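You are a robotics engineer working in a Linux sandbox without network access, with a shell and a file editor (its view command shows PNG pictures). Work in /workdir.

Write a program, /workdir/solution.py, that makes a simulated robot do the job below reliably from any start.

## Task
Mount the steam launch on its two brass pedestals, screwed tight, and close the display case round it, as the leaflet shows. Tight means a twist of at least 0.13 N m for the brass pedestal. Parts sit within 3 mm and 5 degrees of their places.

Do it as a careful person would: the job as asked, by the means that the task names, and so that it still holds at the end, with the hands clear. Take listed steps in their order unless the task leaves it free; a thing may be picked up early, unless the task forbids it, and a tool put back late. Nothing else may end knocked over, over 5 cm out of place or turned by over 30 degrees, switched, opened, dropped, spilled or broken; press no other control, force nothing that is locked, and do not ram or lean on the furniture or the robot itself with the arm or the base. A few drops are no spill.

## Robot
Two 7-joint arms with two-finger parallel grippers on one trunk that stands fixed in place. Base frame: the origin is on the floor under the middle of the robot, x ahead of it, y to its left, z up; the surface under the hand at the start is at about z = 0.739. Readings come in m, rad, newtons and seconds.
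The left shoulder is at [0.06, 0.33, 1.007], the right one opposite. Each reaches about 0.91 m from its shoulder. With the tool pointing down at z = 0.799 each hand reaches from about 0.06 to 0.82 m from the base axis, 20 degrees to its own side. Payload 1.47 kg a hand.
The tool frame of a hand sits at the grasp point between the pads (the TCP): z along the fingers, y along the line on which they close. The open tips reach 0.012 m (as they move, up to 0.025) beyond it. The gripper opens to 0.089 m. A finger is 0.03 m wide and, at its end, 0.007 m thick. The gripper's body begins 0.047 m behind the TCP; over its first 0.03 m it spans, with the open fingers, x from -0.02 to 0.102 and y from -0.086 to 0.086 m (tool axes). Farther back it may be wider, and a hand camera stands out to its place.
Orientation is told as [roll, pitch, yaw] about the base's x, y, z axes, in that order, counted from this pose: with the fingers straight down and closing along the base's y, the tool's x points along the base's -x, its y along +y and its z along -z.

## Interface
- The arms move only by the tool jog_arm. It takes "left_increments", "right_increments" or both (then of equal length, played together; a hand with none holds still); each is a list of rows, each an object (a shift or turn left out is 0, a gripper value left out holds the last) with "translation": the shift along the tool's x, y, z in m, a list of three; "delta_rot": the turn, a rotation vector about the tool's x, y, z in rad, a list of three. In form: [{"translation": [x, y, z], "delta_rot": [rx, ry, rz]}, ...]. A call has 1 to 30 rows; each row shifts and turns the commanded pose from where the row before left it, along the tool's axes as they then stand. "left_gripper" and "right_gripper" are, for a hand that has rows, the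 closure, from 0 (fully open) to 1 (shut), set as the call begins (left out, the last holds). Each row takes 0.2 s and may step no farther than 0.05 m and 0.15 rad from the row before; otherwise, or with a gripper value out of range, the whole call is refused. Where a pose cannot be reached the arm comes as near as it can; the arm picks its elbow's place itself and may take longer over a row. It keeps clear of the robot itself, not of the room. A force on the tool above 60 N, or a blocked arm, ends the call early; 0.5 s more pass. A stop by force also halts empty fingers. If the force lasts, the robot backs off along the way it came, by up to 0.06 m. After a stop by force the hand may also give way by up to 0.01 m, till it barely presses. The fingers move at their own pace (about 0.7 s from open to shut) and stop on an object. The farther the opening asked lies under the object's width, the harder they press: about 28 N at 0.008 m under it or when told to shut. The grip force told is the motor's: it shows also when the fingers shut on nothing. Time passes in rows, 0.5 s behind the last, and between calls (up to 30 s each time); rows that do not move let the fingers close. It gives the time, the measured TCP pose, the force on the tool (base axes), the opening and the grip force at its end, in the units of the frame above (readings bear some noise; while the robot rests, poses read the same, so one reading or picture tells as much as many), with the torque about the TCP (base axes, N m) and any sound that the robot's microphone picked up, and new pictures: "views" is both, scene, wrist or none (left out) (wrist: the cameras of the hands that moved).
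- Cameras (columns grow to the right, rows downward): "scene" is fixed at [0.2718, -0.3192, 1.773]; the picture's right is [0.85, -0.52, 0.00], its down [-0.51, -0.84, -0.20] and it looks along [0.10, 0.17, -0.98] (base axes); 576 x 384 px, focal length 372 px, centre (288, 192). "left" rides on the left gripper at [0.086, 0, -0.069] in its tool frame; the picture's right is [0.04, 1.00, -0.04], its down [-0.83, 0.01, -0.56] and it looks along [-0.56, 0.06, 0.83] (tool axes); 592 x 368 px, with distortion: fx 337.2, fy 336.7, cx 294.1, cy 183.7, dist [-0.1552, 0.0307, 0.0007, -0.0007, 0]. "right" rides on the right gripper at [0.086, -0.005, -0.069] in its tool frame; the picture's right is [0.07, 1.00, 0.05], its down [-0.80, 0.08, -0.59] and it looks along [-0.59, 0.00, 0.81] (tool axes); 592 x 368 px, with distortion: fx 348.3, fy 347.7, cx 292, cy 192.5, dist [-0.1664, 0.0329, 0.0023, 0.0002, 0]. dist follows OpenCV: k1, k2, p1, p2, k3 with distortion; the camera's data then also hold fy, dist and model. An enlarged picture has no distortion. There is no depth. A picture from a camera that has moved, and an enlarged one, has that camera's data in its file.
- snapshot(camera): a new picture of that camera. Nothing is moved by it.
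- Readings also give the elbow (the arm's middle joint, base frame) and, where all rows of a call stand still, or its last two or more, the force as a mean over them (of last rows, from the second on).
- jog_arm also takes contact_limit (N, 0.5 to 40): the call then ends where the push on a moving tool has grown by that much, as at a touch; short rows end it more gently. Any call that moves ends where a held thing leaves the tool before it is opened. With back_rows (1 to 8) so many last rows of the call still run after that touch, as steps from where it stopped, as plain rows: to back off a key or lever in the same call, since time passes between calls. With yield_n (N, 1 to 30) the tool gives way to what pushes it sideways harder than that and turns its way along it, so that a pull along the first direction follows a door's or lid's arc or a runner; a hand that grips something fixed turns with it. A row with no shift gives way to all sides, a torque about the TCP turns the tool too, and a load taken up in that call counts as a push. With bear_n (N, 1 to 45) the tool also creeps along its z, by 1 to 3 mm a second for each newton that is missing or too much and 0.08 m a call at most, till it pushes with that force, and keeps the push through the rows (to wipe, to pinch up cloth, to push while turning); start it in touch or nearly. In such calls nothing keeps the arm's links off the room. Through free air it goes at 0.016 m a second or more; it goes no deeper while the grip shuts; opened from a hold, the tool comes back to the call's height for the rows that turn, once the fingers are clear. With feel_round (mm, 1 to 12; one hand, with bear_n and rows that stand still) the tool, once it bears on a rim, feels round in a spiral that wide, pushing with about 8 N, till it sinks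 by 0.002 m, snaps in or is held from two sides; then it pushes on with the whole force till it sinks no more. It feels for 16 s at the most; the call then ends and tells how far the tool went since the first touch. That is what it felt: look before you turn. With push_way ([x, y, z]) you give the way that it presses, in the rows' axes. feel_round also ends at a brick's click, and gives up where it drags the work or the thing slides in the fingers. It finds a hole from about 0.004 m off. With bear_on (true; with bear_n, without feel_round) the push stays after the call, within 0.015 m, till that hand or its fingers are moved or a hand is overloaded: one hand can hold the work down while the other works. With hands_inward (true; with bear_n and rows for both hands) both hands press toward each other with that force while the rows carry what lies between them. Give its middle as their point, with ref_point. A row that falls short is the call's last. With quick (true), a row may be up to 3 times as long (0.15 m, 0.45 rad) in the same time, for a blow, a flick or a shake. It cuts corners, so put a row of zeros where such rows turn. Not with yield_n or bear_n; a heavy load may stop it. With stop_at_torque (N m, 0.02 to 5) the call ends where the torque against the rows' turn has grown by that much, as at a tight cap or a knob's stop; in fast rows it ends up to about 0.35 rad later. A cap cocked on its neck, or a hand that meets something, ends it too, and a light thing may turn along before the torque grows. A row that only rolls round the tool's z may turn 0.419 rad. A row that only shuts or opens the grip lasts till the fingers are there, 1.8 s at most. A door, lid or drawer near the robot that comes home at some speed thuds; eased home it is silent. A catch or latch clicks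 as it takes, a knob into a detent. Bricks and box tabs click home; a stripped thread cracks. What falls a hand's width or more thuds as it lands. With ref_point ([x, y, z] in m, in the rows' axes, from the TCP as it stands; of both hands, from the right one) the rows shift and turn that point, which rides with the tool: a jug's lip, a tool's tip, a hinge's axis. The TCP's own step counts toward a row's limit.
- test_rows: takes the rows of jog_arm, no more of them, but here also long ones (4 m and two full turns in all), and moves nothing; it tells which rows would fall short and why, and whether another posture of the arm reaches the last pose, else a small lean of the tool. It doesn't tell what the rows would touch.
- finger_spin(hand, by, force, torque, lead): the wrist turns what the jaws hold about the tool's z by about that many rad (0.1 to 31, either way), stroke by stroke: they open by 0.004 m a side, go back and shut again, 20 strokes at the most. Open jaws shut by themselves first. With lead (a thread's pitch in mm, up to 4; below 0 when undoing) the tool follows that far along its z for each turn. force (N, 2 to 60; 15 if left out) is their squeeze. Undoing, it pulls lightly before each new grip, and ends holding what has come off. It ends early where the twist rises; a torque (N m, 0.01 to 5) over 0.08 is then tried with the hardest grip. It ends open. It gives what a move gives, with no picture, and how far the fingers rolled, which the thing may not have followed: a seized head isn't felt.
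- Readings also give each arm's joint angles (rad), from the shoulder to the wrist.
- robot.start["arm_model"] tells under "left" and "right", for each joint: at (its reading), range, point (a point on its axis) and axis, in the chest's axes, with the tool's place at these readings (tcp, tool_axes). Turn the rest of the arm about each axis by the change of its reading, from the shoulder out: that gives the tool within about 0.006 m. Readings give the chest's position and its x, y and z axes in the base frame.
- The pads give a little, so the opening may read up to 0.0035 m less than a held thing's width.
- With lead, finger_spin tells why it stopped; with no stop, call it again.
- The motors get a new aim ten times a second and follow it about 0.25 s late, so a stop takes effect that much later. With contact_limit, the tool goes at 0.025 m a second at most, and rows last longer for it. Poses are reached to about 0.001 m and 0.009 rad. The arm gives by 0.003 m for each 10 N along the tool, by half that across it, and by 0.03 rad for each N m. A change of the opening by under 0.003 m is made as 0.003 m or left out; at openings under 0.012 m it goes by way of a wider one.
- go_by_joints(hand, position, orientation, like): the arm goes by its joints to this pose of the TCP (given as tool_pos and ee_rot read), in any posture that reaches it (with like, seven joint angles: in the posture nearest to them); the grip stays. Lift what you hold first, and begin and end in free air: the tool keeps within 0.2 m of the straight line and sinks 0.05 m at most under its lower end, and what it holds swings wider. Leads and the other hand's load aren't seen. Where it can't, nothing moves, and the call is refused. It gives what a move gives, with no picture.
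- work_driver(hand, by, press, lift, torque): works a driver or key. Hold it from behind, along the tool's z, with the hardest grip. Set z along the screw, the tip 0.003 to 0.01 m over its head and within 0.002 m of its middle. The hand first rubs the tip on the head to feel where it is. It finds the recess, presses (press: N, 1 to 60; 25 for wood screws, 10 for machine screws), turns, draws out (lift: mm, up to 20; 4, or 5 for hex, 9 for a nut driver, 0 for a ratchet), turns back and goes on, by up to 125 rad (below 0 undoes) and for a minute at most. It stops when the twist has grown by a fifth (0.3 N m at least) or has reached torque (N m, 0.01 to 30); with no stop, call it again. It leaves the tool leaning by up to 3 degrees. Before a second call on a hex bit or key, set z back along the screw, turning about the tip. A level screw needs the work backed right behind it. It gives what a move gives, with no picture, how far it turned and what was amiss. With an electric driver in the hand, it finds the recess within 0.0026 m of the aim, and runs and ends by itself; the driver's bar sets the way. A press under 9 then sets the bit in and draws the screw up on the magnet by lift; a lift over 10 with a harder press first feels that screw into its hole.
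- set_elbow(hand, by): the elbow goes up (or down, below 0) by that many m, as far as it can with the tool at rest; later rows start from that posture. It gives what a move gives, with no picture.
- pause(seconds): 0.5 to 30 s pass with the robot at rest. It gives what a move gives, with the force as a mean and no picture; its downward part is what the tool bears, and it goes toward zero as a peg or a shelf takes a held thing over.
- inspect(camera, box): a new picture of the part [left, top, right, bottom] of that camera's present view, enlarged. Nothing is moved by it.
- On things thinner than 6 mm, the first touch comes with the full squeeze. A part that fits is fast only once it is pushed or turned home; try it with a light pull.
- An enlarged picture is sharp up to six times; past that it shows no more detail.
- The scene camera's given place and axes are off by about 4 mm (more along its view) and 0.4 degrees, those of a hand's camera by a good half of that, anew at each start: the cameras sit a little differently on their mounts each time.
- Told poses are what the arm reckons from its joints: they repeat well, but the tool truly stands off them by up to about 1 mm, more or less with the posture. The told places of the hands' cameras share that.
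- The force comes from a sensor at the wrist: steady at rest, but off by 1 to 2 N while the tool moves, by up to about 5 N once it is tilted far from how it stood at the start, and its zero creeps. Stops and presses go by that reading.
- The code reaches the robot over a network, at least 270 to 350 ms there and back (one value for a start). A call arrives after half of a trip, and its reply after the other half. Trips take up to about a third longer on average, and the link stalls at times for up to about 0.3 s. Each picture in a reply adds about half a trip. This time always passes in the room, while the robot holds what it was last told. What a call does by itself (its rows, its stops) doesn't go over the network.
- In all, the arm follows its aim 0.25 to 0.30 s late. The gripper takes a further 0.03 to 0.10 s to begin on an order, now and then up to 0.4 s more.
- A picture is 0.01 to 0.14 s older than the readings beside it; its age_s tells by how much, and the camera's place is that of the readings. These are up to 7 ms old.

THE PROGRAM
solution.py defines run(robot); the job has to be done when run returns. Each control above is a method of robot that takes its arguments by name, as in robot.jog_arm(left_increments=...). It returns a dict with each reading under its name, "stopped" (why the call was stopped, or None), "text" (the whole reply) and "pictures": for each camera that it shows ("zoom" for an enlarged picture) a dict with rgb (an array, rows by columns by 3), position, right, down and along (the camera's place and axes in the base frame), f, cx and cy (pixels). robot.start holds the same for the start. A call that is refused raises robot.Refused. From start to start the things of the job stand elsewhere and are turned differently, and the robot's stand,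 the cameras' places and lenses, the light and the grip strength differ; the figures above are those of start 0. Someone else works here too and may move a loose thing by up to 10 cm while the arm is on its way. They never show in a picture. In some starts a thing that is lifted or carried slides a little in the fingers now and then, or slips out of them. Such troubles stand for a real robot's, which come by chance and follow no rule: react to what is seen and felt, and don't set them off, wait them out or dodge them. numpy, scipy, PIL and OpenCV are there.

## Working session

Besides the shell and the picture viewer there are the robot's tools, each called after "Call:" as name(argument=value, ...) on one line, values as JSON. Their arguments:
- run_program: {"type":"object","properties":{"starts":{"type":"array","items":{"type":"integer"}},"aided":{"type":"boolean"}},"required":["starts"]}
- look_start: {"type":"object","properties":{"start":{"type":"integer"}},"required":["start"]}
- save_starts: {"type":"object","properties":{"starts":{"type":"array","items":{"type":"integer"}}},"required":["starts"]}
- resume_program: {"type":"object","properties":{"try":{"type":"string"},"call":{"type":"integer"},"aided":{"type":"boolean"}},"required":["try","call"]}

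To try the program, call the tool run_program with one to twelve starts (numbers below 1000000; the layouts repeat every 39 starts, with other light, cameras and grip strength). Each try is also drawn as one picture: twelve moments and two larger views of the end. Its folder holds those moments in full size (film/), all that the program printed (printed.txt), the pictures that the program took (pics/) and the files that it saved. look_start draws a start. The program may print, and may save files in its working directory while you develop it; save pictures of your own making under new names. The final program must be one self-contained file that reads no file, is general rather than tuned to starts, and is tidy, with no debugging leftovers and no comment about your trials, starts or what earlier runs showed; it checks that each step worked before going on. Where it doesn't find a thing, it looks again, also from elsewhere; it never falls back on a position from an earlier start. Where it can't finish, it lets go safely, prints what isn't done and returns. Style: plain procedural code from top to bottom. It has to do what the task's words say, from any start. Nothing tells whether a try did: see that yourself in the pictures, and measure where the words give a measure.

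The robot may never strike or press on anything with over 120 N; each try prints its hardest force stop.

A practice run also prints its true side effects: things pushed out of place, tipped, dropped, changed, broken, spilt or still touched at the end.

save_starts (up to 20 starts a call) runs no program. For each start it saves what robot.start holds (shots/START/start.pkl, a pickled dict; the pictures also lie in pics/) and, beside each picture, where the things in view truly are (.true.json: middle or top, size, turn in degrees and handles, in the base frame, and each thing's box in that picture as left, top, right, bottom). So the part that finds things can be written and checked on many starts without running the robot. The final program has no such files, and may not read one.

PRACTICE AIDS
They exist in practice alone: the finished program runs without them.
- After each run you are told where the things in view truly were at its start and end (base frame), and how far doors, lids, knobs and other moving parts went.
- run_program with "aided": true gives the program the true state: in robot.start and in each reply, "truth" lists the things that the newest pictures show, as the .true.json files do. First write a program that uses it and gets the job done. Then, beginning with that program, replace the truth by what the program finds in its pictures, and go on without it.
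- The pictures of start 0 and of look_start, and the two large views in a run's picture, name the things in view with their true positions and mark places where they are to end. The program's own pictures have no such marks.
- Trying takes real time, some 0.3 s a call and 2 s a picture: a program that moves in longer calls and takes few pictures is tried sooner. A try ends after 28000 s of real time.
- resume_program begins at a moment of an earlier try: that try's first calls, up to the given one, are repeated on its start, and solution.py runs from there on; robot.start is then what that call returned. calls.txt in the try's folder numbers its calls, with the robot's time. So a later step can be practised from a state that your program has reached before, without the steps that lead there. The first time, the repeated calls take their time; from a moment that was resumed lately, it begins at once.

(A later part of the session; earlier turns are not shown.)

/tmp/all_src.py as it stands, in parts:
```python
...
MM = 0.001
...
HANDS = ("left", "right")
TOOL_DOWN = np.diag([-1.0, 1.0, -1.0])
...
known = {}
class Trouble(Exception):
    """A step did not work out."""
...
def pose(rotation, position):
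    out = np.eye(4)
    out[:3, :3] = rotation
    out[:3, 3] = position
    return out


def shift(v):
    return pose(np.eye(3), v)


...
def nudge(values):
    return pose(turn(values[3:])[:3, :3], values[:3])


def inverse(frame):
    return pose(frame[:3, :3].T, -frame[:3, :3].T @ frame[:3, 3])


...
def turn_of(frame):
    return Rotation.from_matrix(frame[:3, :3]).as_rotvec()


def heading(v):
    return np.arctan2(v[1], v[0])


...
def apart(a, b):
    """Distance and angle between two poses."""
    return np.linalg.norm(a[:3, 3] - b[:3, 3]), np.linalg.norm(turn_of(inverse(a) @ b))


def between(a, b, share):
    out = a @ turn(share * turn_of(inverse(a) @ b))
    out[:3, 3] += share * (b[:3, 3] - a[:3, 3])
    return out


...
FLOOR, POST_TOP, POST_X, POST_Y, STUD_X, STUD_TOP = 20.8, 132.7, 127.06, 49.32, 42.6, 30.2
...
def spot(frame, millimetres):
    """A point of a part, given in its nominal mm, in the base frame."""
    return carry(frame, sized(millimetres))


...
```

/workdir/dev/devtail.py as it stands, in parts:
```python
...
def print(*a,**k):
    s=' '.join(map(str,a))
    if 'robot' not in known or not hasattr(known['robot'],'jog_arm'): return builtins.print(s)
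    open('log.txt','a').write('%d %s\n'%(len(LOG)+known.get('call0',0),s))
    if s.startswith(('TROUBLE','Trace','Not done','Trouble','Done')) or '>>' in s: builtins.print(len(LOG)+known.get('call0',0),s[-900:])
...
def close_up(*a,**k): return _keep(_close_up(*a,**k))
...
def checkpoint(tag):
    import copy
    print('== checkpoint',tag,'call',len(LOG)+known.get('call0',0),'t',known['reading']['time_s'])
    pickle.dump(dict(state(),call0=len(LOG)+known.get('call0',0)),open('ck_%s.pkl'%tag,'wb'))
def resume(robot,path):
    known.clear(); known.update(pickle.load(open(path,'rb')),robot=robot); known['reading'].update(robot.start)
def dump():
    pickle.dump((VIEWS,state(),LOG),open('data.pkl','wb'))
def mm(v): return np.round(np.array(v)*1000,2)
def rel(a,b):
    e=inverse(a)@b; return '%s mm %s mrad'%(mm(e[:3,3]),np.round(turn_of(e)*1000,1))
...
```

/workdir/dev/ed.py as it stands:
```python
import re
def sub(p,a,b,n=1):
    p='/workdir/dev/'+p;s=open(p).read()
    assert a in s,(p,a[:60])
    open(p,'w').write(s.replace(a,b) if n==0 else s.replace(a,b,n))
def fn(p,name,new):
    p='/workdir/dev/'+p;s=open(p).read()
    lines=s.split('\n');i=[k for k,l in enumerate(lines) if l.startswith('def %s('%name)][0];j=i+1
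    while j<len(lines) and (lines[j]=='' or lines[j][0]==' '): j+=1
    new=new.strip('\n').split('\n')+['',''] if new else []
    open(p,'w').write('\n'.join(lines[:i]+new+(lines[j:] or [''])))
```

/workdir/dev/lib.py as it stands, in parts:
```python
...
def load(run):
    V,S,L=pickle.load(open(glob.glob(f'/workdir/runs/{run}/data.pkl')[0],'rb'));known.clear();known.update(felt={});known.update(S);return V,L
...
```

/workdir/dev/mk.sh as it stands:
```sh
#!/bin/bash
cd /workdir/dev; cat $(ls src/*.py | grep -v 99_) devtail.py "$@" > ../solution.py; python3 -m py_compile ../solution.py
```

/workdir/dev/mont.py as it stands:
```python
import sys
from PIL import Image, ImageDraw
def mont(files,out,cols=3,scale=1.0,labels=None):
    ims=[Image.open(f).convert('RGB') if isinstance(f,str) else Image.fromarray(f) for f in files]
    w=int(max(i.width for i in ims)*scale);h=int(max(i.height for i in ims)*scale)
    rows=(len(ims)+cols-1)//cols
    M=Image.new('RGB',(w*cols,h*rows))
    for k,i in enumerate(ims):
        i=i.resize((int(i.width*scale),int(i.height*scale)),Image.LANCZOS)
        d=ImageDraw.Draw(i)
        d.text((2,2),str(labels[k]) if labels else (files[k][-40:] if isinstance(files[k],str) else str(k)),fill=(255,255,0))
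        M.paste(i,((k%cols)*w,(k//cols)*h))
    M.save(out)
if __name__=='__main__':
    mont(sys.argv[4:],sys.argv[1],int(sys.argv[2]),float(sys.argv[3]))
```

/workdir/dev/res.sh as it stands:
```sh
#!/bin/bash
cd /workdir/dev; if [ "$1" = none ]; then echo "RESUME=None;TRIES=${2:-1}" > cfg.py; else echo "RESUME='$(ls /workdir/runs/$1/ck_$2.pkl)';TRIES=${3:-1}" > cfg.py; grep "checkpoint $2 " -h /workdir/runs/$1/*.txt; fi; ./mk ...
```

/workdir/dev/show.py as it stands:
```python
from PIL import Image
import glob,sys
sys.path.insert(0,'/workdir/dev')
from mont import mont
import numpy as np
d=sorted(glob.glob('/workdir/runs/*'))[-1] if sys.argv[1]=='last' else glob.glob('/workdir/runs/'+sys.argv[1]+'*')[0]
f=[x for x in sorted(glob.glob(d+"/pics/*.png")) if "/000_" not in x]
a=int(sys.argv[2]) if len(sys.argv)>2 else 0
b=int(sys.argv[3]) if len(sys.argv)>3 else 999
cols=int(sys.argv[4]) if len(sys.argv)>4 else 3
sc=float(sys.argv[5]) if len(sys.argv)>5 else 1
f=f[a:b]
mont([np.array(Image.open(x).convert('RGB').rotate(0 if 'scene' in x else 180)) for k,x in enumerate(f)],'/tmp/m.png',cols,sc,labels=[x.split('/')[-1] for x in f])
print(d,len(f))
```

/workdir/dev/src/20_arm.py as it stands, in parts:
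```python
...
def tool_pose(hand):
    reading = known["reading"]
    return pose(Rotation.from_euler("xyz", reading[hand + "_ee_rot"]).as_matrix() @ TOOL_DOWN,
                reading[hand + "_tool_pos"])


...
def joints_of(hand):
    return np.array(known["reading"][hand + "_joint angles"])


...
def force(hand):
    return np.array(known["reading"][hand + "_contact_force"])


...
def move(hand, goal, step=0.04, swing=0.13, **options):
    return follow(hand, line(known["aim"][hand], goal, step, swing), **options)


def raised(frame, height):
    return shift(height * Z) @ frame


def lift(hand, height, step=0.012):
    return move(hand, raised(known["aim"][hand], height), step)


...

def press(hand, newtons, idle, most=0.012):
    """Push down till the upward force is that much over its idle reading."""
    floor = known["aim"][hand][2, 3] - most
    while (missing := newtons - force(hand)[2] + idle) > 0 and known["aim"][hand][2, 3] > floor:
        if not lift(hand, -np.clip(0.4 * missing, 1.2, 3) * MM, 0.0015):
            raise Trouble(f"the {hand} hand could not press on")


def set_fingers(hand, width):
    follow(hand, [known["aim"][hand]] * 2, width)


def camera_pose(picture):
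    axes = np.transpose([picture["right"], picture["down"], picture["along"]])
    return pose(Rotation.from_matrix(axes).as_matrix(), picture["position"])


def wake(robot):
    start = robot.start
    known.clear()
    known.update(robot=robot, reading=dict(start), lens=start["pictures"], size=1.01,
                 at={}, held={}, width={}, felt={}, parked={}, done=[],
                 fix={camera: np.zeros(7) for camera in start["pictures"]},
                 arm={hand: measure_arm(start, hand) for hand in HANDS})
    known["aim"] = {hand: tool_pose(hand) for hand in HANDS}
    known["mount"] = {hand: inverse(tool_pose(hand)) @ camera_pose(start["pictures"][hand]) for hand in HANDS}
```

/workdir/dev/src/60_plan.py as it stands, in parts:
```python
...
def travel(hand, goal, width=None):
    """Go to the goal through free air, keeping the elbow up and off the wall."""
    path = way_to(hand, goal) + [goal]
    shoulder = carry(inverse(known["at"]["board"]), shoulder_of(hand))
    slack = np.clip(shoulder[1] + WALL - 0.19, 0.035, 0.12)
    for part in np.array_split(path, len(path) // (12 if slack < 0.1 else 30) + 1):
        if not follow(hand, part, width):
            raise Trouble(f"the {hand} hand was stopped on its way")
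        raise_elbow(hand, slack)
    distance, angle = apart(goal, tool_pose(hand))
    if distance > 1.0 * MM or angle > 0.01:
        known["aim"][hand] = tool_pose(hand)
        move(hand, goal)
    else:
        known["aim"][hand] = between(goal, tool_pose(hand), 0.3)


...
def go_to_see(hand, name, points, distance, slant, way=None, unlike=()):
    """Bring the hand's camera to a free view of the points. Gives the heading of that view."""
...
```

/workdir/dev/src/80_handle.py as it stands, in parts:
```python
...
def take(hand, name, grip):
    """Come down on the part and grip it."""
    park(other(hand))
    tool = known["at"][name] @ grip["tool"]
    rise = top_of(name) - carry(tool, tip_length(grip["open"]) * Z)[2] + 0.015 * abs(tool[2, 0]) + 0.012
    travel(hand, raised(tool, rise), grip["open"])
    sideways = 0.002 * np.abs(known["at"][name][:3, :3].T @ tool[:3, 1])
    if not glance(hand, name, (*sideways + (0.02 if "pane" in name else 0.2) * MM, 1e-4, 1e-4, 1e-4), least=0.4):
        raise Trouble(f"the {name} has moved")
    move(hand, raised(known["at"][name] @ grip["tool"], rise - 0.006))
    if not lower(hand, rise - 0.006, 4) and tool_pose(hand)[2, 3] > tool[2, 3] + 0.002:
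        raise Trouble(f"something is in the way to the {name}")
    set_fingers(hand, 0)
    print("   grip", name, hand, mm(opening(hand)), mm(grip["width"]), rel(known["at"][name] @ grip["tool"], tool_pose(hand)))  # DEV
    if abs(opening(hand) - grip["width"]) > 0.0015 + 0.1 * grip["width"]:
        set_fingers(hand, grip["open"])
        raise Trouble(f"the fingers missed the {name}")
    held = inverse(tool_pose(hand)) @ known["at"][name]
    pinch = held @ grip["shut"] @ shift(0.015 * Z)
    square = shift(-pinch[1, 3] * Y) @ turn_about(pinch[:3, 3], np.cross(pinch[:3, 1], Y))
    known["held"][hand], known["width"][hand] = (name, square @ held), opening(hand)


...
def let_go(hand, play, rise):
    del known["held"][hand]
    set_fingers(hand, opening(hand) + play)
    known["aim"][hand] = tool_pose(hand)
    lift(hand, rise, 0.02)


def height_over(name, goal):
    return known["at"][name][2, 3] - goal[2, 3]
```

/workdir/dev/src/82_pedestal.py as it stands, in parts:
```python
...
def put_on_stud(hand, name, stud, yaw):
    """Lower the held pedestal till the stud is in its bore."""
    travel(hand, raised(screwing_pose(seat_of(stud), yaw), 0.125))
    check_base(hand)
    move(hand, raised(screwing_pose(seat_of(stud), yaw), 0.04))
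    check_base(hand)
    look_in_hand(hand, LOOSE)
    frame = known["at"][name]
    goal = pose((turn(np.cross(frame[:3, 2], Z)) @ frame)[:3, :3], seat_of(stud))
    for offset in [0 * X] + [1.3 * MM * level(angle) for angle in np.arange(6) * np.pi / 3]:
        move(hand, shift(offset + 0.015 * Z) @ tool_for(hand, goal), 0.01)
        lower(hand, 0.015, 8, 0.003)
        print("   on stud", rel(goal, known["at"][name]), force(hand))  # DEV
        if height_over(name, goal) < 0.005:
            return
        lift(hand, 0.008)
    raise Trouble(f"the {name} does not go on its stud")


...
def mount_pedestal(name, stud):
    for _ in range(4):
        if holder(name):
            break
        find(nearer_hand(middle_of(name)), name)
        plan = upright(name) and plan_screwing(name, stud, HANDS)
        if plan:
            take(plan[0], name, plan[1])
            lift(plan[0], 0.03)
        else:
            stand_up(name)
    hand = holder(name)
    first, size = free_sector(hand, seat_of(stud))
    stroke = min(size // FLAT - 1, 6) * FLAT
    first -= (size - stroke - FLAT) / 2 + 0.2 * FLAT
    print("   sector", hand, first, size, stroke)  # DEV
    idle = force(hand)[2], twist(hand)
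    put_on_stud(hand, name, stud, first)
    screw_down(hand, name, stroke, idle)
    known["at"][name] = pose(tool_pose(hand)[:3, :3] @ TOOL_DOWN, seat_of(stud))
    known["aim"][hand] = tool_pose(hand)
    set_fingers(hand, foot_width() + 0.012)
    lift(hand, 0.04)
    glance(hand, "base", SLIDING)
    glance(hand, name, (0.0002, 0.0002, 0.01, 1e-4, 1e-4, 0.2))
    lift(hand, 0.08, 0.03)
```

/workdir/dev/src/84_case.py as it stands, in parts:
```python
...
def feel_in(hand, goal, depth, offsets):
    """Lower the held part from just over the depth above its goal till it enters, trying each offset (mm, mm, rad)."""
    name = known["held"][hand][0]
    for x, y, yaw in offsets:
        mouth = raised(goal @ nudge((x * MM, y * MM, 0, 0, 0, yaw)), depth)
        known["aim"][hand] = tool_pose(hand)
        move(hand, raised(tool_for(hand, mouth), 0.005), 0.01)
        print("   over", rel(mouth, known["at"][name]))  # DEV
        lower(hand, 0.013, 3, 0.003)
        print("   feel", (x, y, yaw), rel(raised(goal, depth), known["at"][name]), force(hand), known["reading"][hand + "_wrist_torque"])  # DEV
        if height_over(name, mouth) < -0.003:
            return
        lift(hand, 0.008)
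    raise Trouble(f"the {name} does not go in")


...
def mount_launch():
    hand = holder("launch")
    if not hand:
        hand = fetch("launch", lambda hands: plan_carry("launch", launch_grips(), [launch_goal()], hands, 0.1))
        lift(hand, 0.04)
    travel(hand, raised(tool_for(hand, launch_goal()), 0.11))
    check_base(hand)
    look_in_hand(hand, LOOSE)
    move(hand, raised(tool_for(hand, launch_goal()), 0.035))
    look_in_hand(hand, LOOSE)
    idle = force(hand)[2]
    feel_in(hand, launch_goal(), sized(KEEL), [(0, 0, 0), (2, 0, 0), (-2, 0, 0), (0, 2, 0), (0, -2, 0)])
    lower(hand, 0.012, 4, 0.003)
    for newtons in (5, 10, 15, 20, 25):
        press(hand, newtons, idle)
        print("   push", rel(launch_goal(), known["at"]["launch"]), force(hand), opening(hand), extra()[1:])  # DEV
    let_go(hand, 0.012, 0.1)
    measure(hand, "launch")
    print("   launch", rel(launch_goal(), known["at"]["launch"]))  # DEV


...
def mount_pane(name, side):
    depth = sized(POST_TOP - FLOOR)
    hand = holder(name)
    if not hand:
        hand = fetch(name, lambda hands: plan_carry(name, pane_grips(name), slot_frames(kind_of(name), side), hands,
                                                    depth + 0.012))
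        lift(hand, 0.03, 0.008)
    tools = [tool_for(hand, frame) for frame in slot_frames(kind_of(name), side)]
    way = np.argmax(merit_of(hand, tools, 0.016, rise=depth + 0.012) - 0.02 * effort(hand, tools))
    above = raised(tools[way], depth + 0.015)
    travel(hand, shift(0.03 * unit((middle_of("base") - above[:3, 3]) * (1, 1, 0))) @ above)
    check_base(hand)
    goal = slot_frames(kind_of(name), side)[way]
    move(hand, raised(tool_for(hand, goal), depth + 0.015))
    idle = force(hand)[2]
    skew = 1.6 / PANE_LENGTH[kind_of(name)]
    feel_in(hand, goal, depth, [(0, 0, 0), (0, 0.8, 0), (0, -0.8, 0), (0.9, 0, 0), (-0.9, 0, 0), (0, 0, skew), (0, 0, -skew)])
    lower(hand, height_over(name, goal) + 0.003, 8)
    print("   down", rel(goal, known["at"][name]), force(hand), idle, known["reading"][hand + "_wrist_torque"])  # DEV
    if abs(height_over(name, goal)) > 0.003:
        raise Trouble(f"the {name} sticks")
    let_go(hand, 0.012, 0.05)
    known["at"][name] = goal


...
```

```bash
cd /workdir/dev; cat > t6.py <<'E'
from lib import *
def P(r,h): return pose(Rotation.from_euler("xyz", r[h + "_ee_rot"]).as_matrix() @ TOOL_DOWN, r[h + "_tool_pos"])
V,L=load('023_start0')
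C={h:None for h in HANDS}
for i,(c,a,r) in enumerate(L):
    if c=='set_elbow': C[a['hand']]=None
    if c!='jog_arm': continue
    h='left' if 'left_increments' in a else 'right';rows=a[h+'_increments']
    if C[h] is not None:
        for w in rows: C[h]=C[h]@nudge(np.r_[w['translation'],w['delta_rot']])
    if r['stopped'] or C[h] is None: C[h]=P(r,h);s='RESET'
    else: s=''
    last=[w for w in rows if np.abs(w['translation']).sum()+np.abs(w['delta_rot']).sum()>1e-6][-1:]
    M=P(r,h)
    if 150<i+140<235 and not 222<i+140<229: print(i+140,h[0],len(rows),s or mm(M[:3,3]-C[h][:3,3]).round(1),'' if s else mm(turn_of(M@inverse(C[h]))).round(),'| last',*[(mm(M[:3,:3]@w['translation']).round().astype(int).tolist(),mm(M[:3,:3]@w['delta_rot']).round().astype(int).tolist()) for w in last])
E
python3 t6.py
```

```text
151 r 1 [-1.2 -0.7 -2.1] [-0. -3.  2.] | last ([-1, 0, -3], [-5, 0, 0])
153 r 1 [-1.2 -0.6 -1.3] [-0. -3.  2.] | last ([0, 0, -6], [0, 0, 0])
154 r 7 [-0.6  0.1 -0.4] [-0. -3.  2.] | last ([0, 0, -4], [0, 0, 0])
155 r 2 [-0.7  0.5  0. ] [-2. -6.  1.] | last
156 r 3 [-1.1  0.4 -1.9] [-2. -4.  3.] | last ([0, 0, 10], [0, 0, 0])
157 r 18 [-1.  -0.2 -1. ] [-5.  2.  5.] | last ([0, 0, -18], [0, 0, 0])
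158 r 1 [-0.  -0.7 -1.3] [-1. -3. -2.] | last ([1, -1, 0], [4, 1, -3])
159 r 10 RESET  | last ([0, 0, -3], [0, 0, 0])
160 r 2 [ 0.1 -0.1  0. ] [0. 0. 0.] | last
161 r 3 [-0.2 -0.2  0.5] [-3.  1.  2.] | last ([0, 0, 17], [0, 0, 0])
162 r 13 [ 0.3 -0.1 -0.2] [-3.  0.  3.] | last ([3, 1, 1], [29, 10, -83])
164 r 20 [-0.1 -0.4 -0.4] [-3. -0.  5.] | last ([0, 0, -23], [0, 0, 0])
166 r 29 [ 0.2 -1.3 -0.2] [-6.  4.  3.] | last ([0, 0, -38], [0, 0, 0])
167 r 1 [-0.2 -1.3 -0.1] [-2.  4.  3.] | last ([0, 1, 0], [4, -4, -1])
169 r 1 [-0.3 -1.6 -0.3] [-3.  6.  2.] | last ([0, 0, -6], [0, 0, 0])
170 r 6 [-0.5 -1.6 -0.2] [-3.  6.  4.] | last ([0, 0, -4], [0, 0, 0])
171 r 2 [-0.4 -1.7 -0. ] [-2.  4.  3.] | last
172 r 3 [-0.9 -1.5 -0.2] [-4.  3.  3.] | last ([0, 0, 10], [0, 0, 0])
173 r 18 [-0.8 -1.8 -0.1] [-5.  2.  2.] | last ([0, 0, -25], [0, 0, 0])
174 r 10 RESET  | last ([0, 0, -3], [0, 0, 0])
175 r 2 [0.  0.  0.1] [0. 0. 0.] | last
176 r 3 [-0.8 -0.8  0. ] [ 2.  1. -0.] | last ([0, 0, 17], [0, 0, 0])
177 r 19 [-0.1 -0.5  0.2] [ 1.  1. -1.] | last ([0, 0, -14], [0, 0, 0])
179 r 18 [ 0.4 -0.7  0.4] [-1. -2.  2.] | last ([0, 1, 0], [-12, -21, -91])
181 r 24 [ 0.1 -0.9  0.2] [2. 1. 6.] | last ([-18, -12, 11], [2, -5, -98])
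182 l 26 [-2.1  1.3 -0.2] [ 3. -3. -9.] | last ([0, 0, -18], [0, 0, 0])
183 l 1 [-2.3  1.3 -0.4] [ 6. -3. -6.] | last ([2, 0, -2], [1, 6, 5])
185 l 1 [-2.4  1.8 -0.4] [ 6. -3. -6.] | last ([0, 0, -6], [0, 0, 0])
186 l 7 [-2.   1.4  0. ] [ 6. -3. -6.] | last ([0, 0, -5], [0, 0, 0])
187 l 2 [-2.4  1.6 -0.4] [ 2. -0. -6.] | last
188 l 3 [-2.   1.5 -0.5] [ 2. -0. -6.] | last ([0, 0, 10], [0, 0, 0])
189 l 26 [-1.2  0.6 -0.2] [ 7. -2. -6.] | last ([3, 5, 5], [-2, 1, 117])
190 l 1 [-1.3  0.2 -0.2] [ 3.  2. -7.] | last ([0, -1, 1], [-4, -1, -3])
192 l 3 [-1.   0.3  0.4] [-1. -2. -7.] | last ([0, 0, -28], [0, 0, 0])
195 l 3 [-1.7  0.7 -0.3] [-1. -3. -4.] | last ([0, 0, -8], [2, -1, 0])
196 l 6 RESET  | last ([0, 0, -2], [0, 0, 0])
197 l 1 [-0.4  0.2 -0.1] [-0.  0. -2.] | last ([0, 0, 8], [0, 0, 0])
198 l 1 [0.  0.4 0.2] [0. 0. 0.] | last ([1, 0, -1], [0, 0, 0])
199 l 6 RESET  | last ([0, 0, -2], [0, 0, 0])
200 l 1 [-1.   0.1  0. ] [-0.  0. -2.] | last ([0, 0, 8], [0, 0, 0])
201 l 1 [-1.1 -0.2 -0.2] [-0.  0. -2.] | last ([-1, 1, -1], [0, 0, 0])
202 l 6 RESET  | last ([0, 0, -2], [0, 0, 0])
203 l 24 [0.6 0.2 0.7] [-2. -2. -4.] | last ([0, 0, 0], [0, 0, -150])
204 l 11 [ 0.2 -0.6 -0.6] [-1.  4.  5.] | last ([0, 0, 0], [1, 1, 393])
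205 l 1 [ 1.1 -0.  -1.2] [-1.  2.  1.] | last ([0, 1, 1], [0, 0, -9])
206 l 24 [-0.1  0.5 -0.4] [-3.  1. -2.] | last ([0, 0, 0], [0, 0, -150])
207 l 11 [ 0.5  0.3 -1.4] [3. 3. 4.] | last ([0, 0, 0], [0, -2, 393])
208 l 1 [ 0.   0.1 -2.1] [9. 2. 4.] | last ([0, -1, 1], [-4, 1, -6])
209 l 24 [ 1.4  0.8 -0.8] [3. 3. 3.] | last ([0, 0, 0], [0, 0, -150])
210 l 11 [ 0.6 -0.3 -2.3] [-2.  3.  4.] | last ([0, 0, 0], [0, 2, 393])
211 l 1 [ 0.7 -0.2 -2.3] [ 1. -1.  2.] | last ([0, 1, 1], [5, 0, -2])
212 l 24 [ 1.   0.  -1.5] [-3. -0. -7.] | last ([0, 0, 0], [1, 0, -150])
213 l 11 [ 0.4  0.4 -3.6] [4. 1. 4.] | last ([0, 0, 0], [-1, -2, 393])
214 l 1 [ 0.3 -0.5 -3.8] [-2. -4.  0.] | last ([0, -1, 1], [-6, 2, -11])
215 l 24 [ 1.3  0.2 -3.2] [ 4. -1. -5.] | last ([0, 0, 0], [0, 0, -150])
216 l 11 [ 1.   0.2 -4.4] [-3. -1.  6.] | last ([0, 0, 0], [-1, 3, 393])
217 l 1 [ 0.4  0.3 -4. ] [ 2. -1.  4.] | last ([-1, 0, 1], [7, 2, -12])
218 l 24 RESET  | last ([0, 0, 0], [1, 0, -150])
219 l 11 [ 0.  -0.2  0.4] [1. 3. 9.] | last ([0, 0, 0], [1, 0, 393])
220 l 1 [-0.5 -0.3  0.5] [ 5. -2.  3.] | last ([-1, 0, -1], [0, -7, -9])
221 l 2 [-0.5 -0.2  0.5] [ 5. -2.  4.] | last
222 l 2 [-0.5 -0.3  2.1] [ 5. -2.  4.] | last ([0, 0, -1], [0, 0, 0])
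229 l 2 [-0.4 -0.2  2.1] [ 4. -3. 17.] | last ([0, 0, 0], [0, 0, -18])
230 l 2 [-0.4 -0.2  2. ] [ 2. -2. 10.] | last ([0, 0, 0], [0, 0, -18])
231 l 2 [-0.4 -0.1  2. ] [ 3. -2. 12.] | last ([0, 0, 0], [0, 0, -18])
232 l 2 [-0.3 -0.1  2. ] [ 3. -3. 15.] | last ([0, 0, 0], [0, 0, -18])
233 l 2 [-0.3 -0.1  2. ] [ 3. -3. 15.] | last
234 l 4 [-0.2 -0.2  0.5] [ 1. -4.  8.] | last ([0, 0, 10], [0, 0, 0])
```

```bash
cd /workdir/dev; cat > t6.py <<'E'
from lib import *
def P(r,h): return pose(Rotation.from_euler("xyz", r[h + "_ee_rot"]).as_matrix() @ TOOL_DOWN, r[h + "_tool_pos"])
V,L=load('023_start0')
R=[]
for i,(c,a,r) in enumerate(L):
    if c!='jog_arm' or i==0: continue
    h='left' if 'left_increments' in a else 'right';rows=a[h+'_increments']
    p=[x[2] for x in L[:i] if h+'_tool_pos' in x[2]][-1]
    C=P(p,h)
    for w in rows: C=C@nudge(np.r_[w['translation'],w['delta_rot']])
    M=P(r,h);d=apart(P(p,h),C)
    if r['stopped'] or abs(r[h+'_contact_force'][2])>2 or abs(p[h+'_contact_force'][2])>2: continue
    R.append((d[0],*(M[:3,3]-C[:3,3]),*turn_of(M@inverse(C))))
    if d[0]<.009 and d[1]<.05: print(i+140,h[0],len(rows),mm(C[:3,3]-P(p,h)[:3,3]).round(1),mm(turn_of(C@inverse(P(p,h)))).round(),'got',mm(M[:3,3]-P(p,h)[:3,3]).round(1),mm(turn_of(M@inverse(P(p,h)))).round(),mm(np.subtract(r[h+'_joint angles'],p[h+'_joint angles'])).astype(int))
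R=np.array(R);print(mm(R[R[:,0]<.03,1:].std(0)),mm(R[R[:,0]>.03,1:].std(0)))
Q=np.unique(np.array([x[2]['right_joint angles'] for x in L if 'right_joint angles' in x[2]]),axis=0)
qs=np.arange(.0012,.006,.0000005)
for j in range(7):
    s=np.abs(np.exp(2j*np.pi*np.unique(Q[:,j])[:,None]/qs).mean(0));print(j,qs[s.argmax()].round(6),s.max().round(2),end=' | ')
E
python3 t6.py | cut -c1-140
```

```text
142 r 1 [ 5.4 -1.   3.5] [ 2. -1.  9.] got [ 5.2 -1.2  3.7] [ 8. -5.  7.] [  8  19  -9 -24  10   1  -9]
146 l 1 [ 0.   1.  -0.1] [-0.  2.  5.] got [0.4 1.1 0.1] [1. 2. 9.] [0 0 0 0 0 0 7]
149 l 1 [ 1.1  0.2 -0.1] [-3. -4. -5.] got [1.  0.1 0.2] [ -5.  -6. -10.] [  5   0  -7  -2   2  -5 -12]
151 r 1 [-1.4 -0.3 -3. ] [-5.  0. -0.] got [-1.8 -0.3 -3.6] [-5. -7.  0.] [ 10   5  -5   2 -16   7  19]
153 r 1 [ 0.2  0.3 -5.8] [ 0. -0.  0.] got [ 0.1  0.3 -4.9] [0. 0. 0.] [  5  12  -7  -4 -17  -2  14]
158 r 1 [ 0.8 -0.8  0.1] [ 4.  1. -3.] got [ 1.8 -1.4 -0.3] [ 8. -3. -9.] [-4 -4 -5  4 -2 -8  5]
160 r 2 [0. 0. 0.] [0. 0. 0.] got [ 0.1 -0.1  0. ] [0. 0. 0.] [0 0 0 0 0 0 0]
167 r 1 [-0.2  1.1  0. ] [ 4. -4. -1.] got [-0.6  1.2  0.1] [ 8. -5. -0.] [ 4 -5  2  5  9 -9 -7]
169 r 1 [ 0.2  0.4 -6.1] [-0. -0.  0.] got [ 0.1  0.  -6.3] [-1.  2. -1.] [  5  23  -2   2  23 -17 -21]
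171 r 2 [0. 0. 0.] [0. 0. 0.] got [ 0.1 -0.1  0.2] [ 1. -2. -1.] [0 0 0 2 0 0 0]
175 r 2 [0. 0. 0.] [0. 0. 0.] got [0.  0.  0.1] [0. 0. 0.] [0 0 0 0 0 0 0]
183 l 1 [ 1.6  0.3 -1.8] [1. 6. 5.] got [ 1.5  0.3 -2. ] [4. 6. 8.] [-6  8 -2 -9  7  7  0]
185 l 1 [-0.1 -0.3 -6.3] [ 0. -0. -0.] got [-0.2  0.1 -6.3] [0. 0. 0.] [  2  13   0   4  -5 -16   2]
187 l 2 [0. 0. 0.] [0. 0. 0.] got [-0.4  0.2 -0.4] [-4.  2. -0.] [-4  0  4  4  4 -5 -3]
190 l 1 [-0.4 -0.7  0.8] [-4. -1. -3.] got [-0.5 -1.2  0.8] [-7.  3. -4.] [-2 -2  2  0  9  0 -7]
197 l 1 [-0.   0.1  8. ] [0. 0. 0.] got [-0.4  0.3  7.9] [-0.  0. -2.] [  3 -17  -1  -2  -7  19   5]
198 l 1 [ 1.3 -0.  -1.5] [0. 0. 0.] got [ 1.7  0.2 -1.2] [ 0. -0.  2.] [-3  5  0 -3  1 -1 -4]
200 l 1 [-0.   0.1  8. ] [0. 0. 0.] got [-1.   0.2  8. ] [-0.  0. -2.] [  3 -19  -4  -2  -9  19   7]
201 l 1 [-0.6  1.1 -1.4] [0. 0. 0.] got [-0.8  0.8 -1.6] [0. 0. 0.] [ 0  0  2  5  0 -3  0]
205 l 1 [-0.1  0.6  0.6] [ 0.  0. -9.] got [0.8 1.2 0. ] [  1.  -2. -13.] [ -3   0   2   0  -3   0 -14]
208 l 1 [-0.3 -0.9  0.8] [-4.  1. -6.] got [-0.8 -1.   0.1] [ 1. -1. -5.] [ 0  0  2  0 -3  0 -2]
211 l 1 [-0.   0.5  0.9] [ 5. -0. -2.] got [0.1 0.6 0.9] [ 9. -4. -4.] [  6   0  -3  -1 -14   4   9]
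214 l 1 [ 0.2 -0.7  1.3] [ -6.   2. -11.] got [ 0.1 -1.6  1.1] [-12.  -3. -14.] [ -7  -5   7   5   5 -10 -19]
217 l 1 [-0.6  0.2  0.8] [  7.   2. -12.] got [-1.2  0.3  1.2] [ 12.   2. -14.] [  2   2   0  -7 -13  16  -2]
220 l 1 [-1.2 -0.4 -1.4] [ 0. -7. -9.] got [-1.7 -0.5 -1.3] [  4. -11. -14.] [  9  -3  -2  10 -14 -16   4]
221 l 2 [0. 0. 0.] [0. 0. 0.] got [0.  0.1 0. ] [-0. -0.  1.] [0 0 2 0 0 0 0]
240 l 1 [-6.5 -1.2  2.2] [-3. -4.  9.] got [-6.5 -1.3  2.4] [-5. -8. 11.] [ -5 -26  -2   8   0  10   5]
242 r 1 [ 2.2 -0.4 -0.8] [ 1.  2. -2.] got [ 2.6 -0.5 -1.2] [0. 0. 0.] [-4  4 -3  0  1 -2 -6]
248 r 1 [ 0.2 -0.  -5.8] [-1. -1. -0.] got [ 0.2 -0.1 -5.2] [0. 0. 0.] [  0   9   0   5  -4 -14   2]
250 r 2 [0. 0. 0.] [0. 0. 0.] got [-0.2 -0.2 -0.4] [0. 0. 0.] [ 0  0  0  0  0 -1  0]
254 r 1 [ 0.4 -0.2 -1. ] [-2.  4.  0.] got [ 1.9 -1.1 -0.5] [-6.  7. -0.] [  0   9  -2 -11  -4   9  -1]
285 r 1 [ 0.  -0.1 -5.8] [ 1. -1.  1.] got [-0.2 -0.3 -6.2] [0. 0. 0.] [ -2   4   2  10   0 -14  -2]
287 r 2 [0. 0. 0.] [0. 0. 0.] got [0.  0.3 0.2] [ 3. -0.  1.] [-1 -2  2  2  2 -3 -2]
290 r 1 [1.3 0.6 0.6] [ 1. -6.  1.] got [1.6 0.8 1.1] [  2. -14.  -0.] [  0  -5   2   5  -3 -12   2]
296 r 2 [0. 0. 0.] [0. 0. 0.] got [0. 0. 0.] [0. 0. 0.] [0 0 0 0 0 0 0]
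299 r 1 [ 0.6  0.7 -1.5] [ 5. -4. -1.] got [ 0.9  1.3 -2.2] [10. -6.  2.] [ 2  0 -3  5  5 -7 -1]
301 l 1 [-0.6 -0.4 -1.8] [ 3.  0. -0.] got [-0.4 -0.6 -1.9] [0. 0. 0.] [ 0  2  0  3  0 -5  2]
307 l 1 [-0.1  0.  -6.1] [-1.  0.  0.] got [ 0.1 -0.1 -5.8] [-0. -0. -2.] [  0  10   0   7  -2 -18   0]
309 l 2 [0. 0. 0.] [0. 0. 0.] got [ 0.1 -0.2  0.3] [-5. -9. -0.] [  0  -6   0   7   4 -12  -3]
[0.44 0.35 0.4  2.81 2.78 3.19] [0.7  0.55 2.22 2.59 3.   2.62]
0 0.002342 0.56
1 0.002342 0.6
2 0.002342 0.64
3 0.002342 0.59
4 0.002342 0.55
5 0.002342 0.57
6 0.002342 0.5
```

```bash
cd /workdir/dev; cat > t6.py <<'E'
from lib import *
def P(r,h): return pose(Rotation.from_euler("xyz", r[h + "_ee_rot"]).as_matrix() @ TOOL_DOWN, r[h + "_tool_pos"])
L=load('017_start0')[1][:69]+load('020_start0')[1][:70]+load('023_start0')[1]
st=pickle.load(open('/workdir/shots/0/start.pkl','rb'))
for h in HANDS:
  C=P(st,h);o=[]
  for i,(c,a,r) in enumerate(L):
    if c=='set_elbow' and a['hand']==h: o.append('E')
    elif c!='jog_arm' or h+'_increments' not in a: continue
    for w in a.get(h+'_increments',[]): C=C@nudge(np.r_[w['translation'],w['delta_rot']])
    M=P(r,h)
    if r['stopped']:
        if 'line' in r['stopped']: C[2,3]=M[2,3];o.append('L')
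        else: C=M;o.append('R')
    o.append('%d:%s/%s'%(i+1,','.join('%d'%x for x in np.round(1e4*(M[:3,3]-C[:3,3]))),','.join('%d'%x for x in mm(turn_of(M@inverse(C))).round())))
  if h=='left': print(h,' '.join(o))
  else: print(h,' '.join(o[:40]),'...',' '.join(o[-45:]))
E
python3 t6.py
```

```text
left 1:-1,0,-1/1,-4,-1 10:-7,6,-3/-2,1,3 12:-8,-2,-2/3,-3,0 36:-13,-5,-20/4,-6,-4 37:-10,-4,-16/2,1,1 39:-10,2,-13/-2,0,0 40:-4,-9,-14/3,-3,-4 42:-5,-7,-13/6,-2,1 44:-11,-3,-23/4,-2,-1 46:-13,-3,-20/3,-3,0 48:-9,4,-15/1,3,0 50:-9,-1,-15/5,-2,-1 L 51:-8,0,0/4,-3,-1 52:-7,-1,11/4,-3,-1 53:-11,2,-7/4,-3,-1 54:-10,-1,18/6,0,-4 E 55:-6,-6,17/5,2,-6 63:-9,-7,11/5,-5,-3 64:-7,-5,10/5,1,-3 66:-6,-4,6/5,0,3 68:-11,-2,11/2,-2,3 70:-11,-6,19/4,-7,0 143:-5,-4,10/3,-5,5 145:-6,-12,15/4,-6,-3 146:-2,-11,17/5,-6,1 148:-11,-11,17/6,-3,2 149:-12,-12,20/4,-5,-3 182:-10,2,-8/6,-9,-4 183:-11,2,-10/9,-8,-1 185:-11,7,-10/9,-8,-1 186:-6,4,-6/9,-8,-1 187:-10,6,-10/5,-6,-1 188:-8,4,-11/5,-6,-1 189:-11,-1,1/9,-7,-1 190:-12,-6,2/6,-3,-2 192:-4,-3,7/2,-8,-2 195:-10,2,1/1,-9,1 L 196:-4,0,0/2,-10,1 197:-9,2,-1/2,-10,-1 198:-5,4,2/2,-10,1 L 199:0,4,0/2,-10,1 200:-10,6,0/2,-10,-1 201:-12,3,-2/2,-10,-1 L 202:-8,4,0/3,-8,-1 203:-3,6,7/2,-10,-4 204:-6,-2,-6/2,-4,4 205:3,4,-12/3,-6,0 206:-9,9,-4/1,-7,-3 207:-3,7,-14/6,-5,3 208:-8,5,-21/12,-6,3 209:5,11,-8/6,-5,2 210:-3,1,-23/1,-5,3 211:-2,2,-23/5,-9,1 212:1,4,-15/0,-8,-8 213:-5,8,-36/7,-7,3 214:-6,-1,-38/1,-12,0 215:5,6,-32/8,-9,-6 216:1,6,-44/0,-9,6 217:-4,6,-40/6,-9,3 R 218:0,0,0/0,0,0 219:0,-2,4/1,3,9 220:-5,-3,5/5,-2,3 221:-5,-2,5/5,-2,4 222:-5,-3,21/5,-2,4 223:-5,-2,21/4,-2,8 224:-5,-2,21/4,-2,11 225:-5,-2,21/4,-2,6 226:-5,-2,21/4,-2,11 227:-4,-2,21/4,-3,13 228:-4,-2,21/4,-3,13 229:-4,-2,21/4,-3,17 230:-4,-2,20/2,-2,10 231:-4,-1,20/3,-2,12 232:-3,-1,20/3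,-3,15 233:-3,-1,20/3,-3,15 234:-2,-2,5/1,-4,8 237:-5,-3,5/1,-4,8 238:-27,-16,10/5,-1,8 E 239:-28,-16,11/6,1,6 240:-28,-18,13/3,-4,8 300:-1,4,7/2,1,6 301:1,2,6/-1,1,6 303:3,3,3/0,-3,7 305:4,7,9/6,-1,6 307:6,6,12/8,-1,4 308:4,10,8/8,-1,4 309:5,8,11/3,-10,4 310:1,7,14/3,-10,4 311:4,-4,2/6,-3,2 313:9,-1,5/5,-6,11 314:8,-9,6/5,-9,8 L 315:8,-4,0/7,-9,9 L 316:17,1,0/5,-8,11
right E 3:-3,0,0/0,0,0 4:-3,3,-2/-2,0,1 E 5:-3,-1,-1/-1,0,0 6:-2,-3,3/0,2,-2 7:1,-1,6/-2,0,-5 9:-9,-3,-2/1,2,-3 13:0,4,-8/-4,2,2 14:-5,2,-1/0,-4,0 16:-2,3,-5/-5,1,-1 18:0,1,-4/-1,-1,-3 20:-4,4,1/1,-5,-3 22:3,-10,-1/-4,-2,-4 23:2,-5,3/-3,0,-4 25:0,-4,3/-1,2,-1 27:-2,4,2/-2,3,0 28:-2,-4,3/0,7,3 30:0,-4,0/1,3,3 L 31:1,-7,0/3,2,3 32:2,-7,12/1,0,3 33:-4,-4,-4/3,1,3 34:-9,-6,5/2,1,-4 35:-7,3,5/6,-1,-6 56:11,-2,12/6,-1,-3 57:23,5,28/8,1,-8 58:23,12,31/1,-1,-11 60:10,2,19/4,1,-2 61:-10,0,3/10,-2,-6 62:-5,8,3/3,1,-3 71:5,16,24/6,-3,-5 72:14,12,24/5,1,-3 74:11,17,23/6,1,-7 76:14,12,21/5,-2,-4 78:8,19,25/4,-2,-4 79:15,17,18/4,-2,-4 80:17,19,20/6,-2,-4 81:15,16,20/6,-2,-4 82:9,7,15/3,1,-9 ... 248:-39,-16,10/4,5,11 249:-45,-15,17/4,5,11 250:-47,-17,13/4,5,11 251:-46,-16,18/4,5,11 252:-34,-10,16/2,4,8 253:-28,1,18/2,-2,9 254:-13,-8,23/-2,1,9 257:-28,9,20/-2,5,8 259:-32,3,22/1,0,8 260:-30,5,14/1,0,8 L 261:-30,5,0/3,0,8 262:-30,5,17/3,0,8 263:-30,5,29/3,0,8 264:-29,5,45/3,1,10 265:-28,6,57/3,1,10 266:-27,7,70/1,3,9 267:-25,8,88/2,3,11 268:-24,8,101/2,3,11 269:-23,8,113/2,2,9 270:-23,9,125/2,2,9 271:-22,10,137/2,0,9 272:-23,9,137/2,0,7 273:-33,-4,-2/3,-2,8 274:-23,-2,6/3,2,11 275:-27,1,1/6,5,15 277:-26,-1,6/0,0,10 279:-49,11,3/0,0,9 281:-46,1,6/5,1,13 283:-47,9,0/0,4,8 285:-49,7,-4/-1,5,7 286:-49,10,2/-1,5,7 287:-49,13,4/2,5,8 288:-47,6,-8/0,5,8 289:-25,-4,-5/1,8,10 290:-22,-2,0/2,0,9 292:-19,-2,-8/2,2,10 293:-20,-5,-6/3,-3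,10 294:-15,0,-4/0,-1,10 L 295:-19,1,0/2,-1,10 296:-19,1,0/2,-1,10 297:-27,-2,2/2,-2,10 298:7,-26,7/-3,4,11 299:10,-20,0/3,2,14
```

```bash
cd /workdir/dev; python3 - <<'E'
from ed import *
sub('src/20_arm.py','def raised(frame, height):','''def steady(hand, share):
    """The motors move in small steps, so a single reading tells only roughly where the tool is aimed."""
    known["aim"][hand] = between(known["aim"][hand], tool_pose(hand), share)


def glide(hand, goal, step=0.03):
    """Go straight to a goal in free air."""
    if not move(hand, goal, step):
        raise Trouble(f"the {hand} hand was stopped on its way")
    steady(hand, 0.4)


def raised(frame, height):''')
sub('src/60_plan.py','''    distance, angle = apart(goal, tool_pose(hand))
    if distance > 1.0 * MM or angle > 0.01:
        known["aim"][hand] = tool_pose(hand)
        move(hand, goal)
    else:
        known["aim"][hand] = between(goal, tool_pose(hand), 0.3)
''','''    steady(hand, 0.85)
''')
sub('src/80_handle.py','    move(hand, raised(known["at"][name] @ grip','    glide(hand, raised(known["at"][name] @ grip')
sub('src/80_handle.py','''    known["aim"][hand] = tool_pose(hand)
    lift(hand, rise, 0.02)''','''    glide(hand, raised(known["aim"][hand], rise), 0.02)''')
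sub('src/82_pedestal.py','    move(hand, raised(screwing','    glide(hand, raised(screwing')
sub('src/82_pedestal.py','        move(hand, shift(offset','        glide(hand, shift(offset')
sub('src/82_pedestal.py','        lift(hand, 0.008)\n','')
sub('src/84_case.py','        lift(hand, 0.008)\n','        glide(hand, raised(known["aim"][hand], 0.009))\n')
sub('src/84_case.py','        known["aim"][hand] = tool_pose(hand)\n','')
sub('src/84_case.py','    move(hand,','    glide(hand,',0)
sub('src/70_find.py','    move(hand,','    glide(hand,',0)
sub('devtail.py',"def dump():\n","def dump():\n    checkpoint('end')\n")
E
python3 - <<'E'
import pickle
V,S,L=pickle.load(open('/workdir/runs/023_start0/data.pkl','rb'));S['call0']=318;pickle.dump(S,open('/workdir/runs/023_start0/ck_end.pkl','wb'))
E
cat > exp10.py <<'E'

def run(robot):
    resume(robot,'/workdir/runs/023_start0/ck_end.pkl');h='left';n='short pane 2';G=known['at'][n]
    for s in(-1,1):
        p=spot(known['at']['base'],(-POST_X,s*(POST_Y-5),POST_TOP-3))
        go_to_see('right','base',p,.2,.8,way=heading(known['at']['base'][:3,:3]@(-1,s*.8,0)));close_up('right',p,.01)
    idle=force(h)[2]
    for N in(4,8,12,16,20):
        press(h,N,idle,.005);print('>>',rel(G,known['at'][n]),force(h),known['reading']['left_wrist_torque'])
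E
./mk.sh exp10.py
```

```text
(no output)
```

Call:
resume_program(try="023_start0", call=318, aided=true)

```text
start 0: the program ran to its end; ended at 783 s after 16 calls; force stops 0; side effects: end pane is still touched; picture: runs/024_start0/film.png
truly, at the start (base frame, m): display case base middle [0.437, -0.066, 0.817], turned -80.0 degrees; model steam launch middle [0.271, 0.125, 0.789], turned 87.0 degrees; display case lid middle [0.392, -0.388, 0.766], turned 6.0 degrees; long pane middle [0.449, 0.261, 0.81], turned -3.0 degrees; short pane middle [0.511, 0.176, 0.81], turned -3.0 degrees; long pane middle [0.447, 0.227, 0.81], turned -3.0 degrees; short pane middle [0.509, 0.143, 0.81], turned -3.0 degrees; brass pedestal middle [0.466, 0.12, 0.763], turned 97.0 degrees; brass pedestal middle [0.308, -0.197, 0.763], turned 23.0 degrees; display case project board middle [0.412, -0.054, 0.755], turned -93.0 degrees; display case leaflet middle [0.766, -0.07, 0.872], turned -85.0 degrees
truly, at the end (base frame, m): display case base middle [0.437, -0.067, 0.817], turned -80.0 degrees; model steam launch middle [0.437, -0.067, 0.827], turned -80.0 degrees; display case lid middle [0.392, -0.388, 0.766], turned 6.0 degrees; long pane middle [0.449, 0.26, 0.81], turned -3.0 degrees; short pane middle [0.416, 0.058, 0.905], turned 10.0 degrees; long pane middle [0.447, 0.226, 0.81], turned -3.0 degrees; short pane middle [0.458, -0.192, 0.827], turned 10.0 degrees; brass pedestal middle [0.43, -0.025, 0.787], turned -107.0 degrees; display case project board middle [0.413, -0.055, 0.755], turned -93.0 degrees; display case leaflet middle [0.766, -0.07, 0.872], turned -85.0 degrees
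326 >> [-0.33  0.15 -6.2 ] mm [-5.  4. -0.] mrad [-0.1  0.7 -0.5] [-0.06, -0.02, 0.0]
328 >> [ -0.12   0.22 -11.6 ] mm [-5.  4. -0.] mrad [ 0.3  0.7 -0.1] [-0.07, 0.04, 0.0]
330 >> [ -0.35   0.22 -18.39] mm [-5.  6. -0.] mrad [ 0.6  0.7 -0.3] [-0.09, 0.08, -0.01]
332 >> [  0.26   0.25 -23.8 ] mm [-5.  4. -0.] mrad [0.4 0.2 0. ] [0.0, 0.05, -0.01]
334 >> [ -0.05   0.3  -30.5 ] mm [-5.  4. -0.] mrad [ 0.5  0.5 -0.4] [-0.07, 0.06, 0.0]
```

```bash
cd /workdir/dev; python3 show.py last 0 2 2
```

```text
/workdir/runs/024_start0 2
```

View /tmp/m.png

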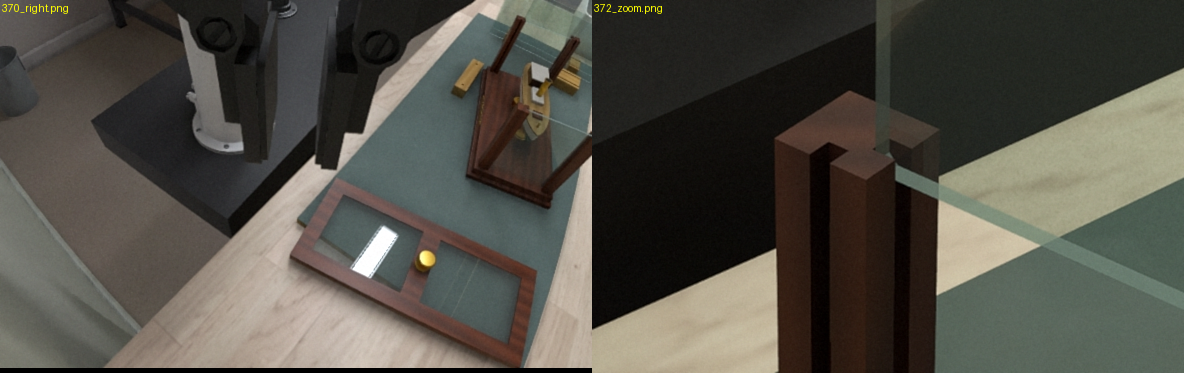

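```bash
cd /workdir/dev; python3 - <<'E'
from ed import *
fn('src/20_arm.py','lower','')
fn('src/20_arm.py','press','''
def press(hand, newtons, idle, most=0.012):
    """Push down, by the most at most, till the upward force is that much over its idle reading. True if it is."""
    floor = known["aim"][hand][2, 3] - most
    while (missing := newtons - force(hand)[2] + idle) > 0 and known["aim"][hand][2, 3] > floor:
        if not lift(hand, -np.clip(0.4 * missing, 1.2, 3) * MM, 0.0015):
            raise Trouble(f"the {hand} hand could not press on")
    return missing <= 0


def lower(hand, depth, newtons, step=0.004):
    """Go straight down by the depth or till the tool rests on something with that force. True if it went all the way."""
    idle, goal = force(hand)[2], raised(known["aim"][hand], -depth)
    while known["aim"][hand][2, 3] > goal[2, 3] and not move(hand, goal, step, contact_limit=newtons):
        if "row's line" not in known["reading"]["text"]:
            raise Trouble(f"the {hand} hand was stopped on its way down")
        known["aim"][hand] = raised(goal, tool_pose(hand)[2, 3] - goal[2, 3])
        if press(hand, newtons, idle, (1.5 + 0.4 * newtons) * MM):
            return False
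    return True


def relieve(hand):
    """Stop pushing down."""
    if (give := tool_pose(hand)[2, 3] - known["aim"][hand][2, 3]) > MM:
        lift(hand, give)
''')
sub('src/80_handle.py','''    del known["held"][hand]
    set_fingers''','''    relieve(hand)
    del known["held"][hand]
    set_fingers''')
sub('src/70_find.py','''    idle = force(hand)[2]
    lower(hand, 0.035, 2.5, 0.003)
    press(hand, 2.5, idle, 0.006)
''','''    lower(hand, 0.035, 2.5)
''')
sub('src/84_case.py','''    lower(hand, 0.012, 4, 0.003)
    for newtons in (5, 10, 15, 20, 25):
        press(hand, newtons, idle)
        print(''','''    for newtons in (4, 12):
        lower(hand, 0.015, newtons)
        print(''')
sub('src/84_case.py','lower(hand, 0.013, 3, 0.003)','lower(hand, 0.015, 4)')
sub('src/84_case.py','if height_over(name, mouth) < -0.003:','if height_over(name, mouth) < -0.007:')
sub('src/84_case.py','lower(hand, height_over(name, goal) + 0.003, 8)','lower(hand, height_over(name, goal) + 0.008, 8, 0.005)')
E
./res.sh 023_start0 s1
```

```text
297 == checkpoint s1 call 297 t 716.0
```

Call:
resume_program(try="023_start0", call=297, aided=true)

```text
start 0: the program ran to its end; ended at 951 s after 121 calls; force stops 0; side effects: none; picture: runs/025_start0/film.png
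truly, at the start (base frame, m): display case base middle [0.437, -0.066, 0.817], turned -80.0 degrees; model steam launch middle [0.271, 0.125, 0.789], turned 87.0 degrees; display case lid middle [0.392, -0.388, 0.766], turned 6.0 degrees; long pane middle [0.449, 0.261, 0.81], turned -3.0 degrees; short pane middle [0.511, 0.176, 0.81], turned -3.0 degrees; long pane middle [0.447, 0.227, 0.81], turned -3.0 degrees; short pane middle [0.509, 0.143, 0.81], turned -3.0 degrees; brass pedestal middle [0.466, 0.12, 0.763], turned 97.0 degrees; brass pedestal middle [0.308, -0.197, 0.763], turned 23.0 degrees; display case project board middle [0.412, -0.054, 0.755], turned -93.0 degrees; display case leaflet middle [0.766, -0.07, 0.872], turned -85.0 degrees
truly, at the end (base frame, m): display case base middle [0.438, -0.067, 0.817], turned -80.0 degrees; model steam launch middle [0.438, -0.067, 0.827], turned -81.0 degrees; display case lid middle [0.437, -0.068, 0.892], turned 100.0 degrees; long pane middle [0.389, -0.075, 0.827], turned -80.0 degrees; short pane middle [0.416, 0.058, 0.827], turned 10.0 degrees; long pane middle [0.487, -0.059, 0.827], turned -80.0 degrees; short pane middle [0.458, -0.193, 0.827], turned 10.0 degrees; brass pedestal middle [0.445, -0.109, 0.787], turned 110.0 degrees
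```

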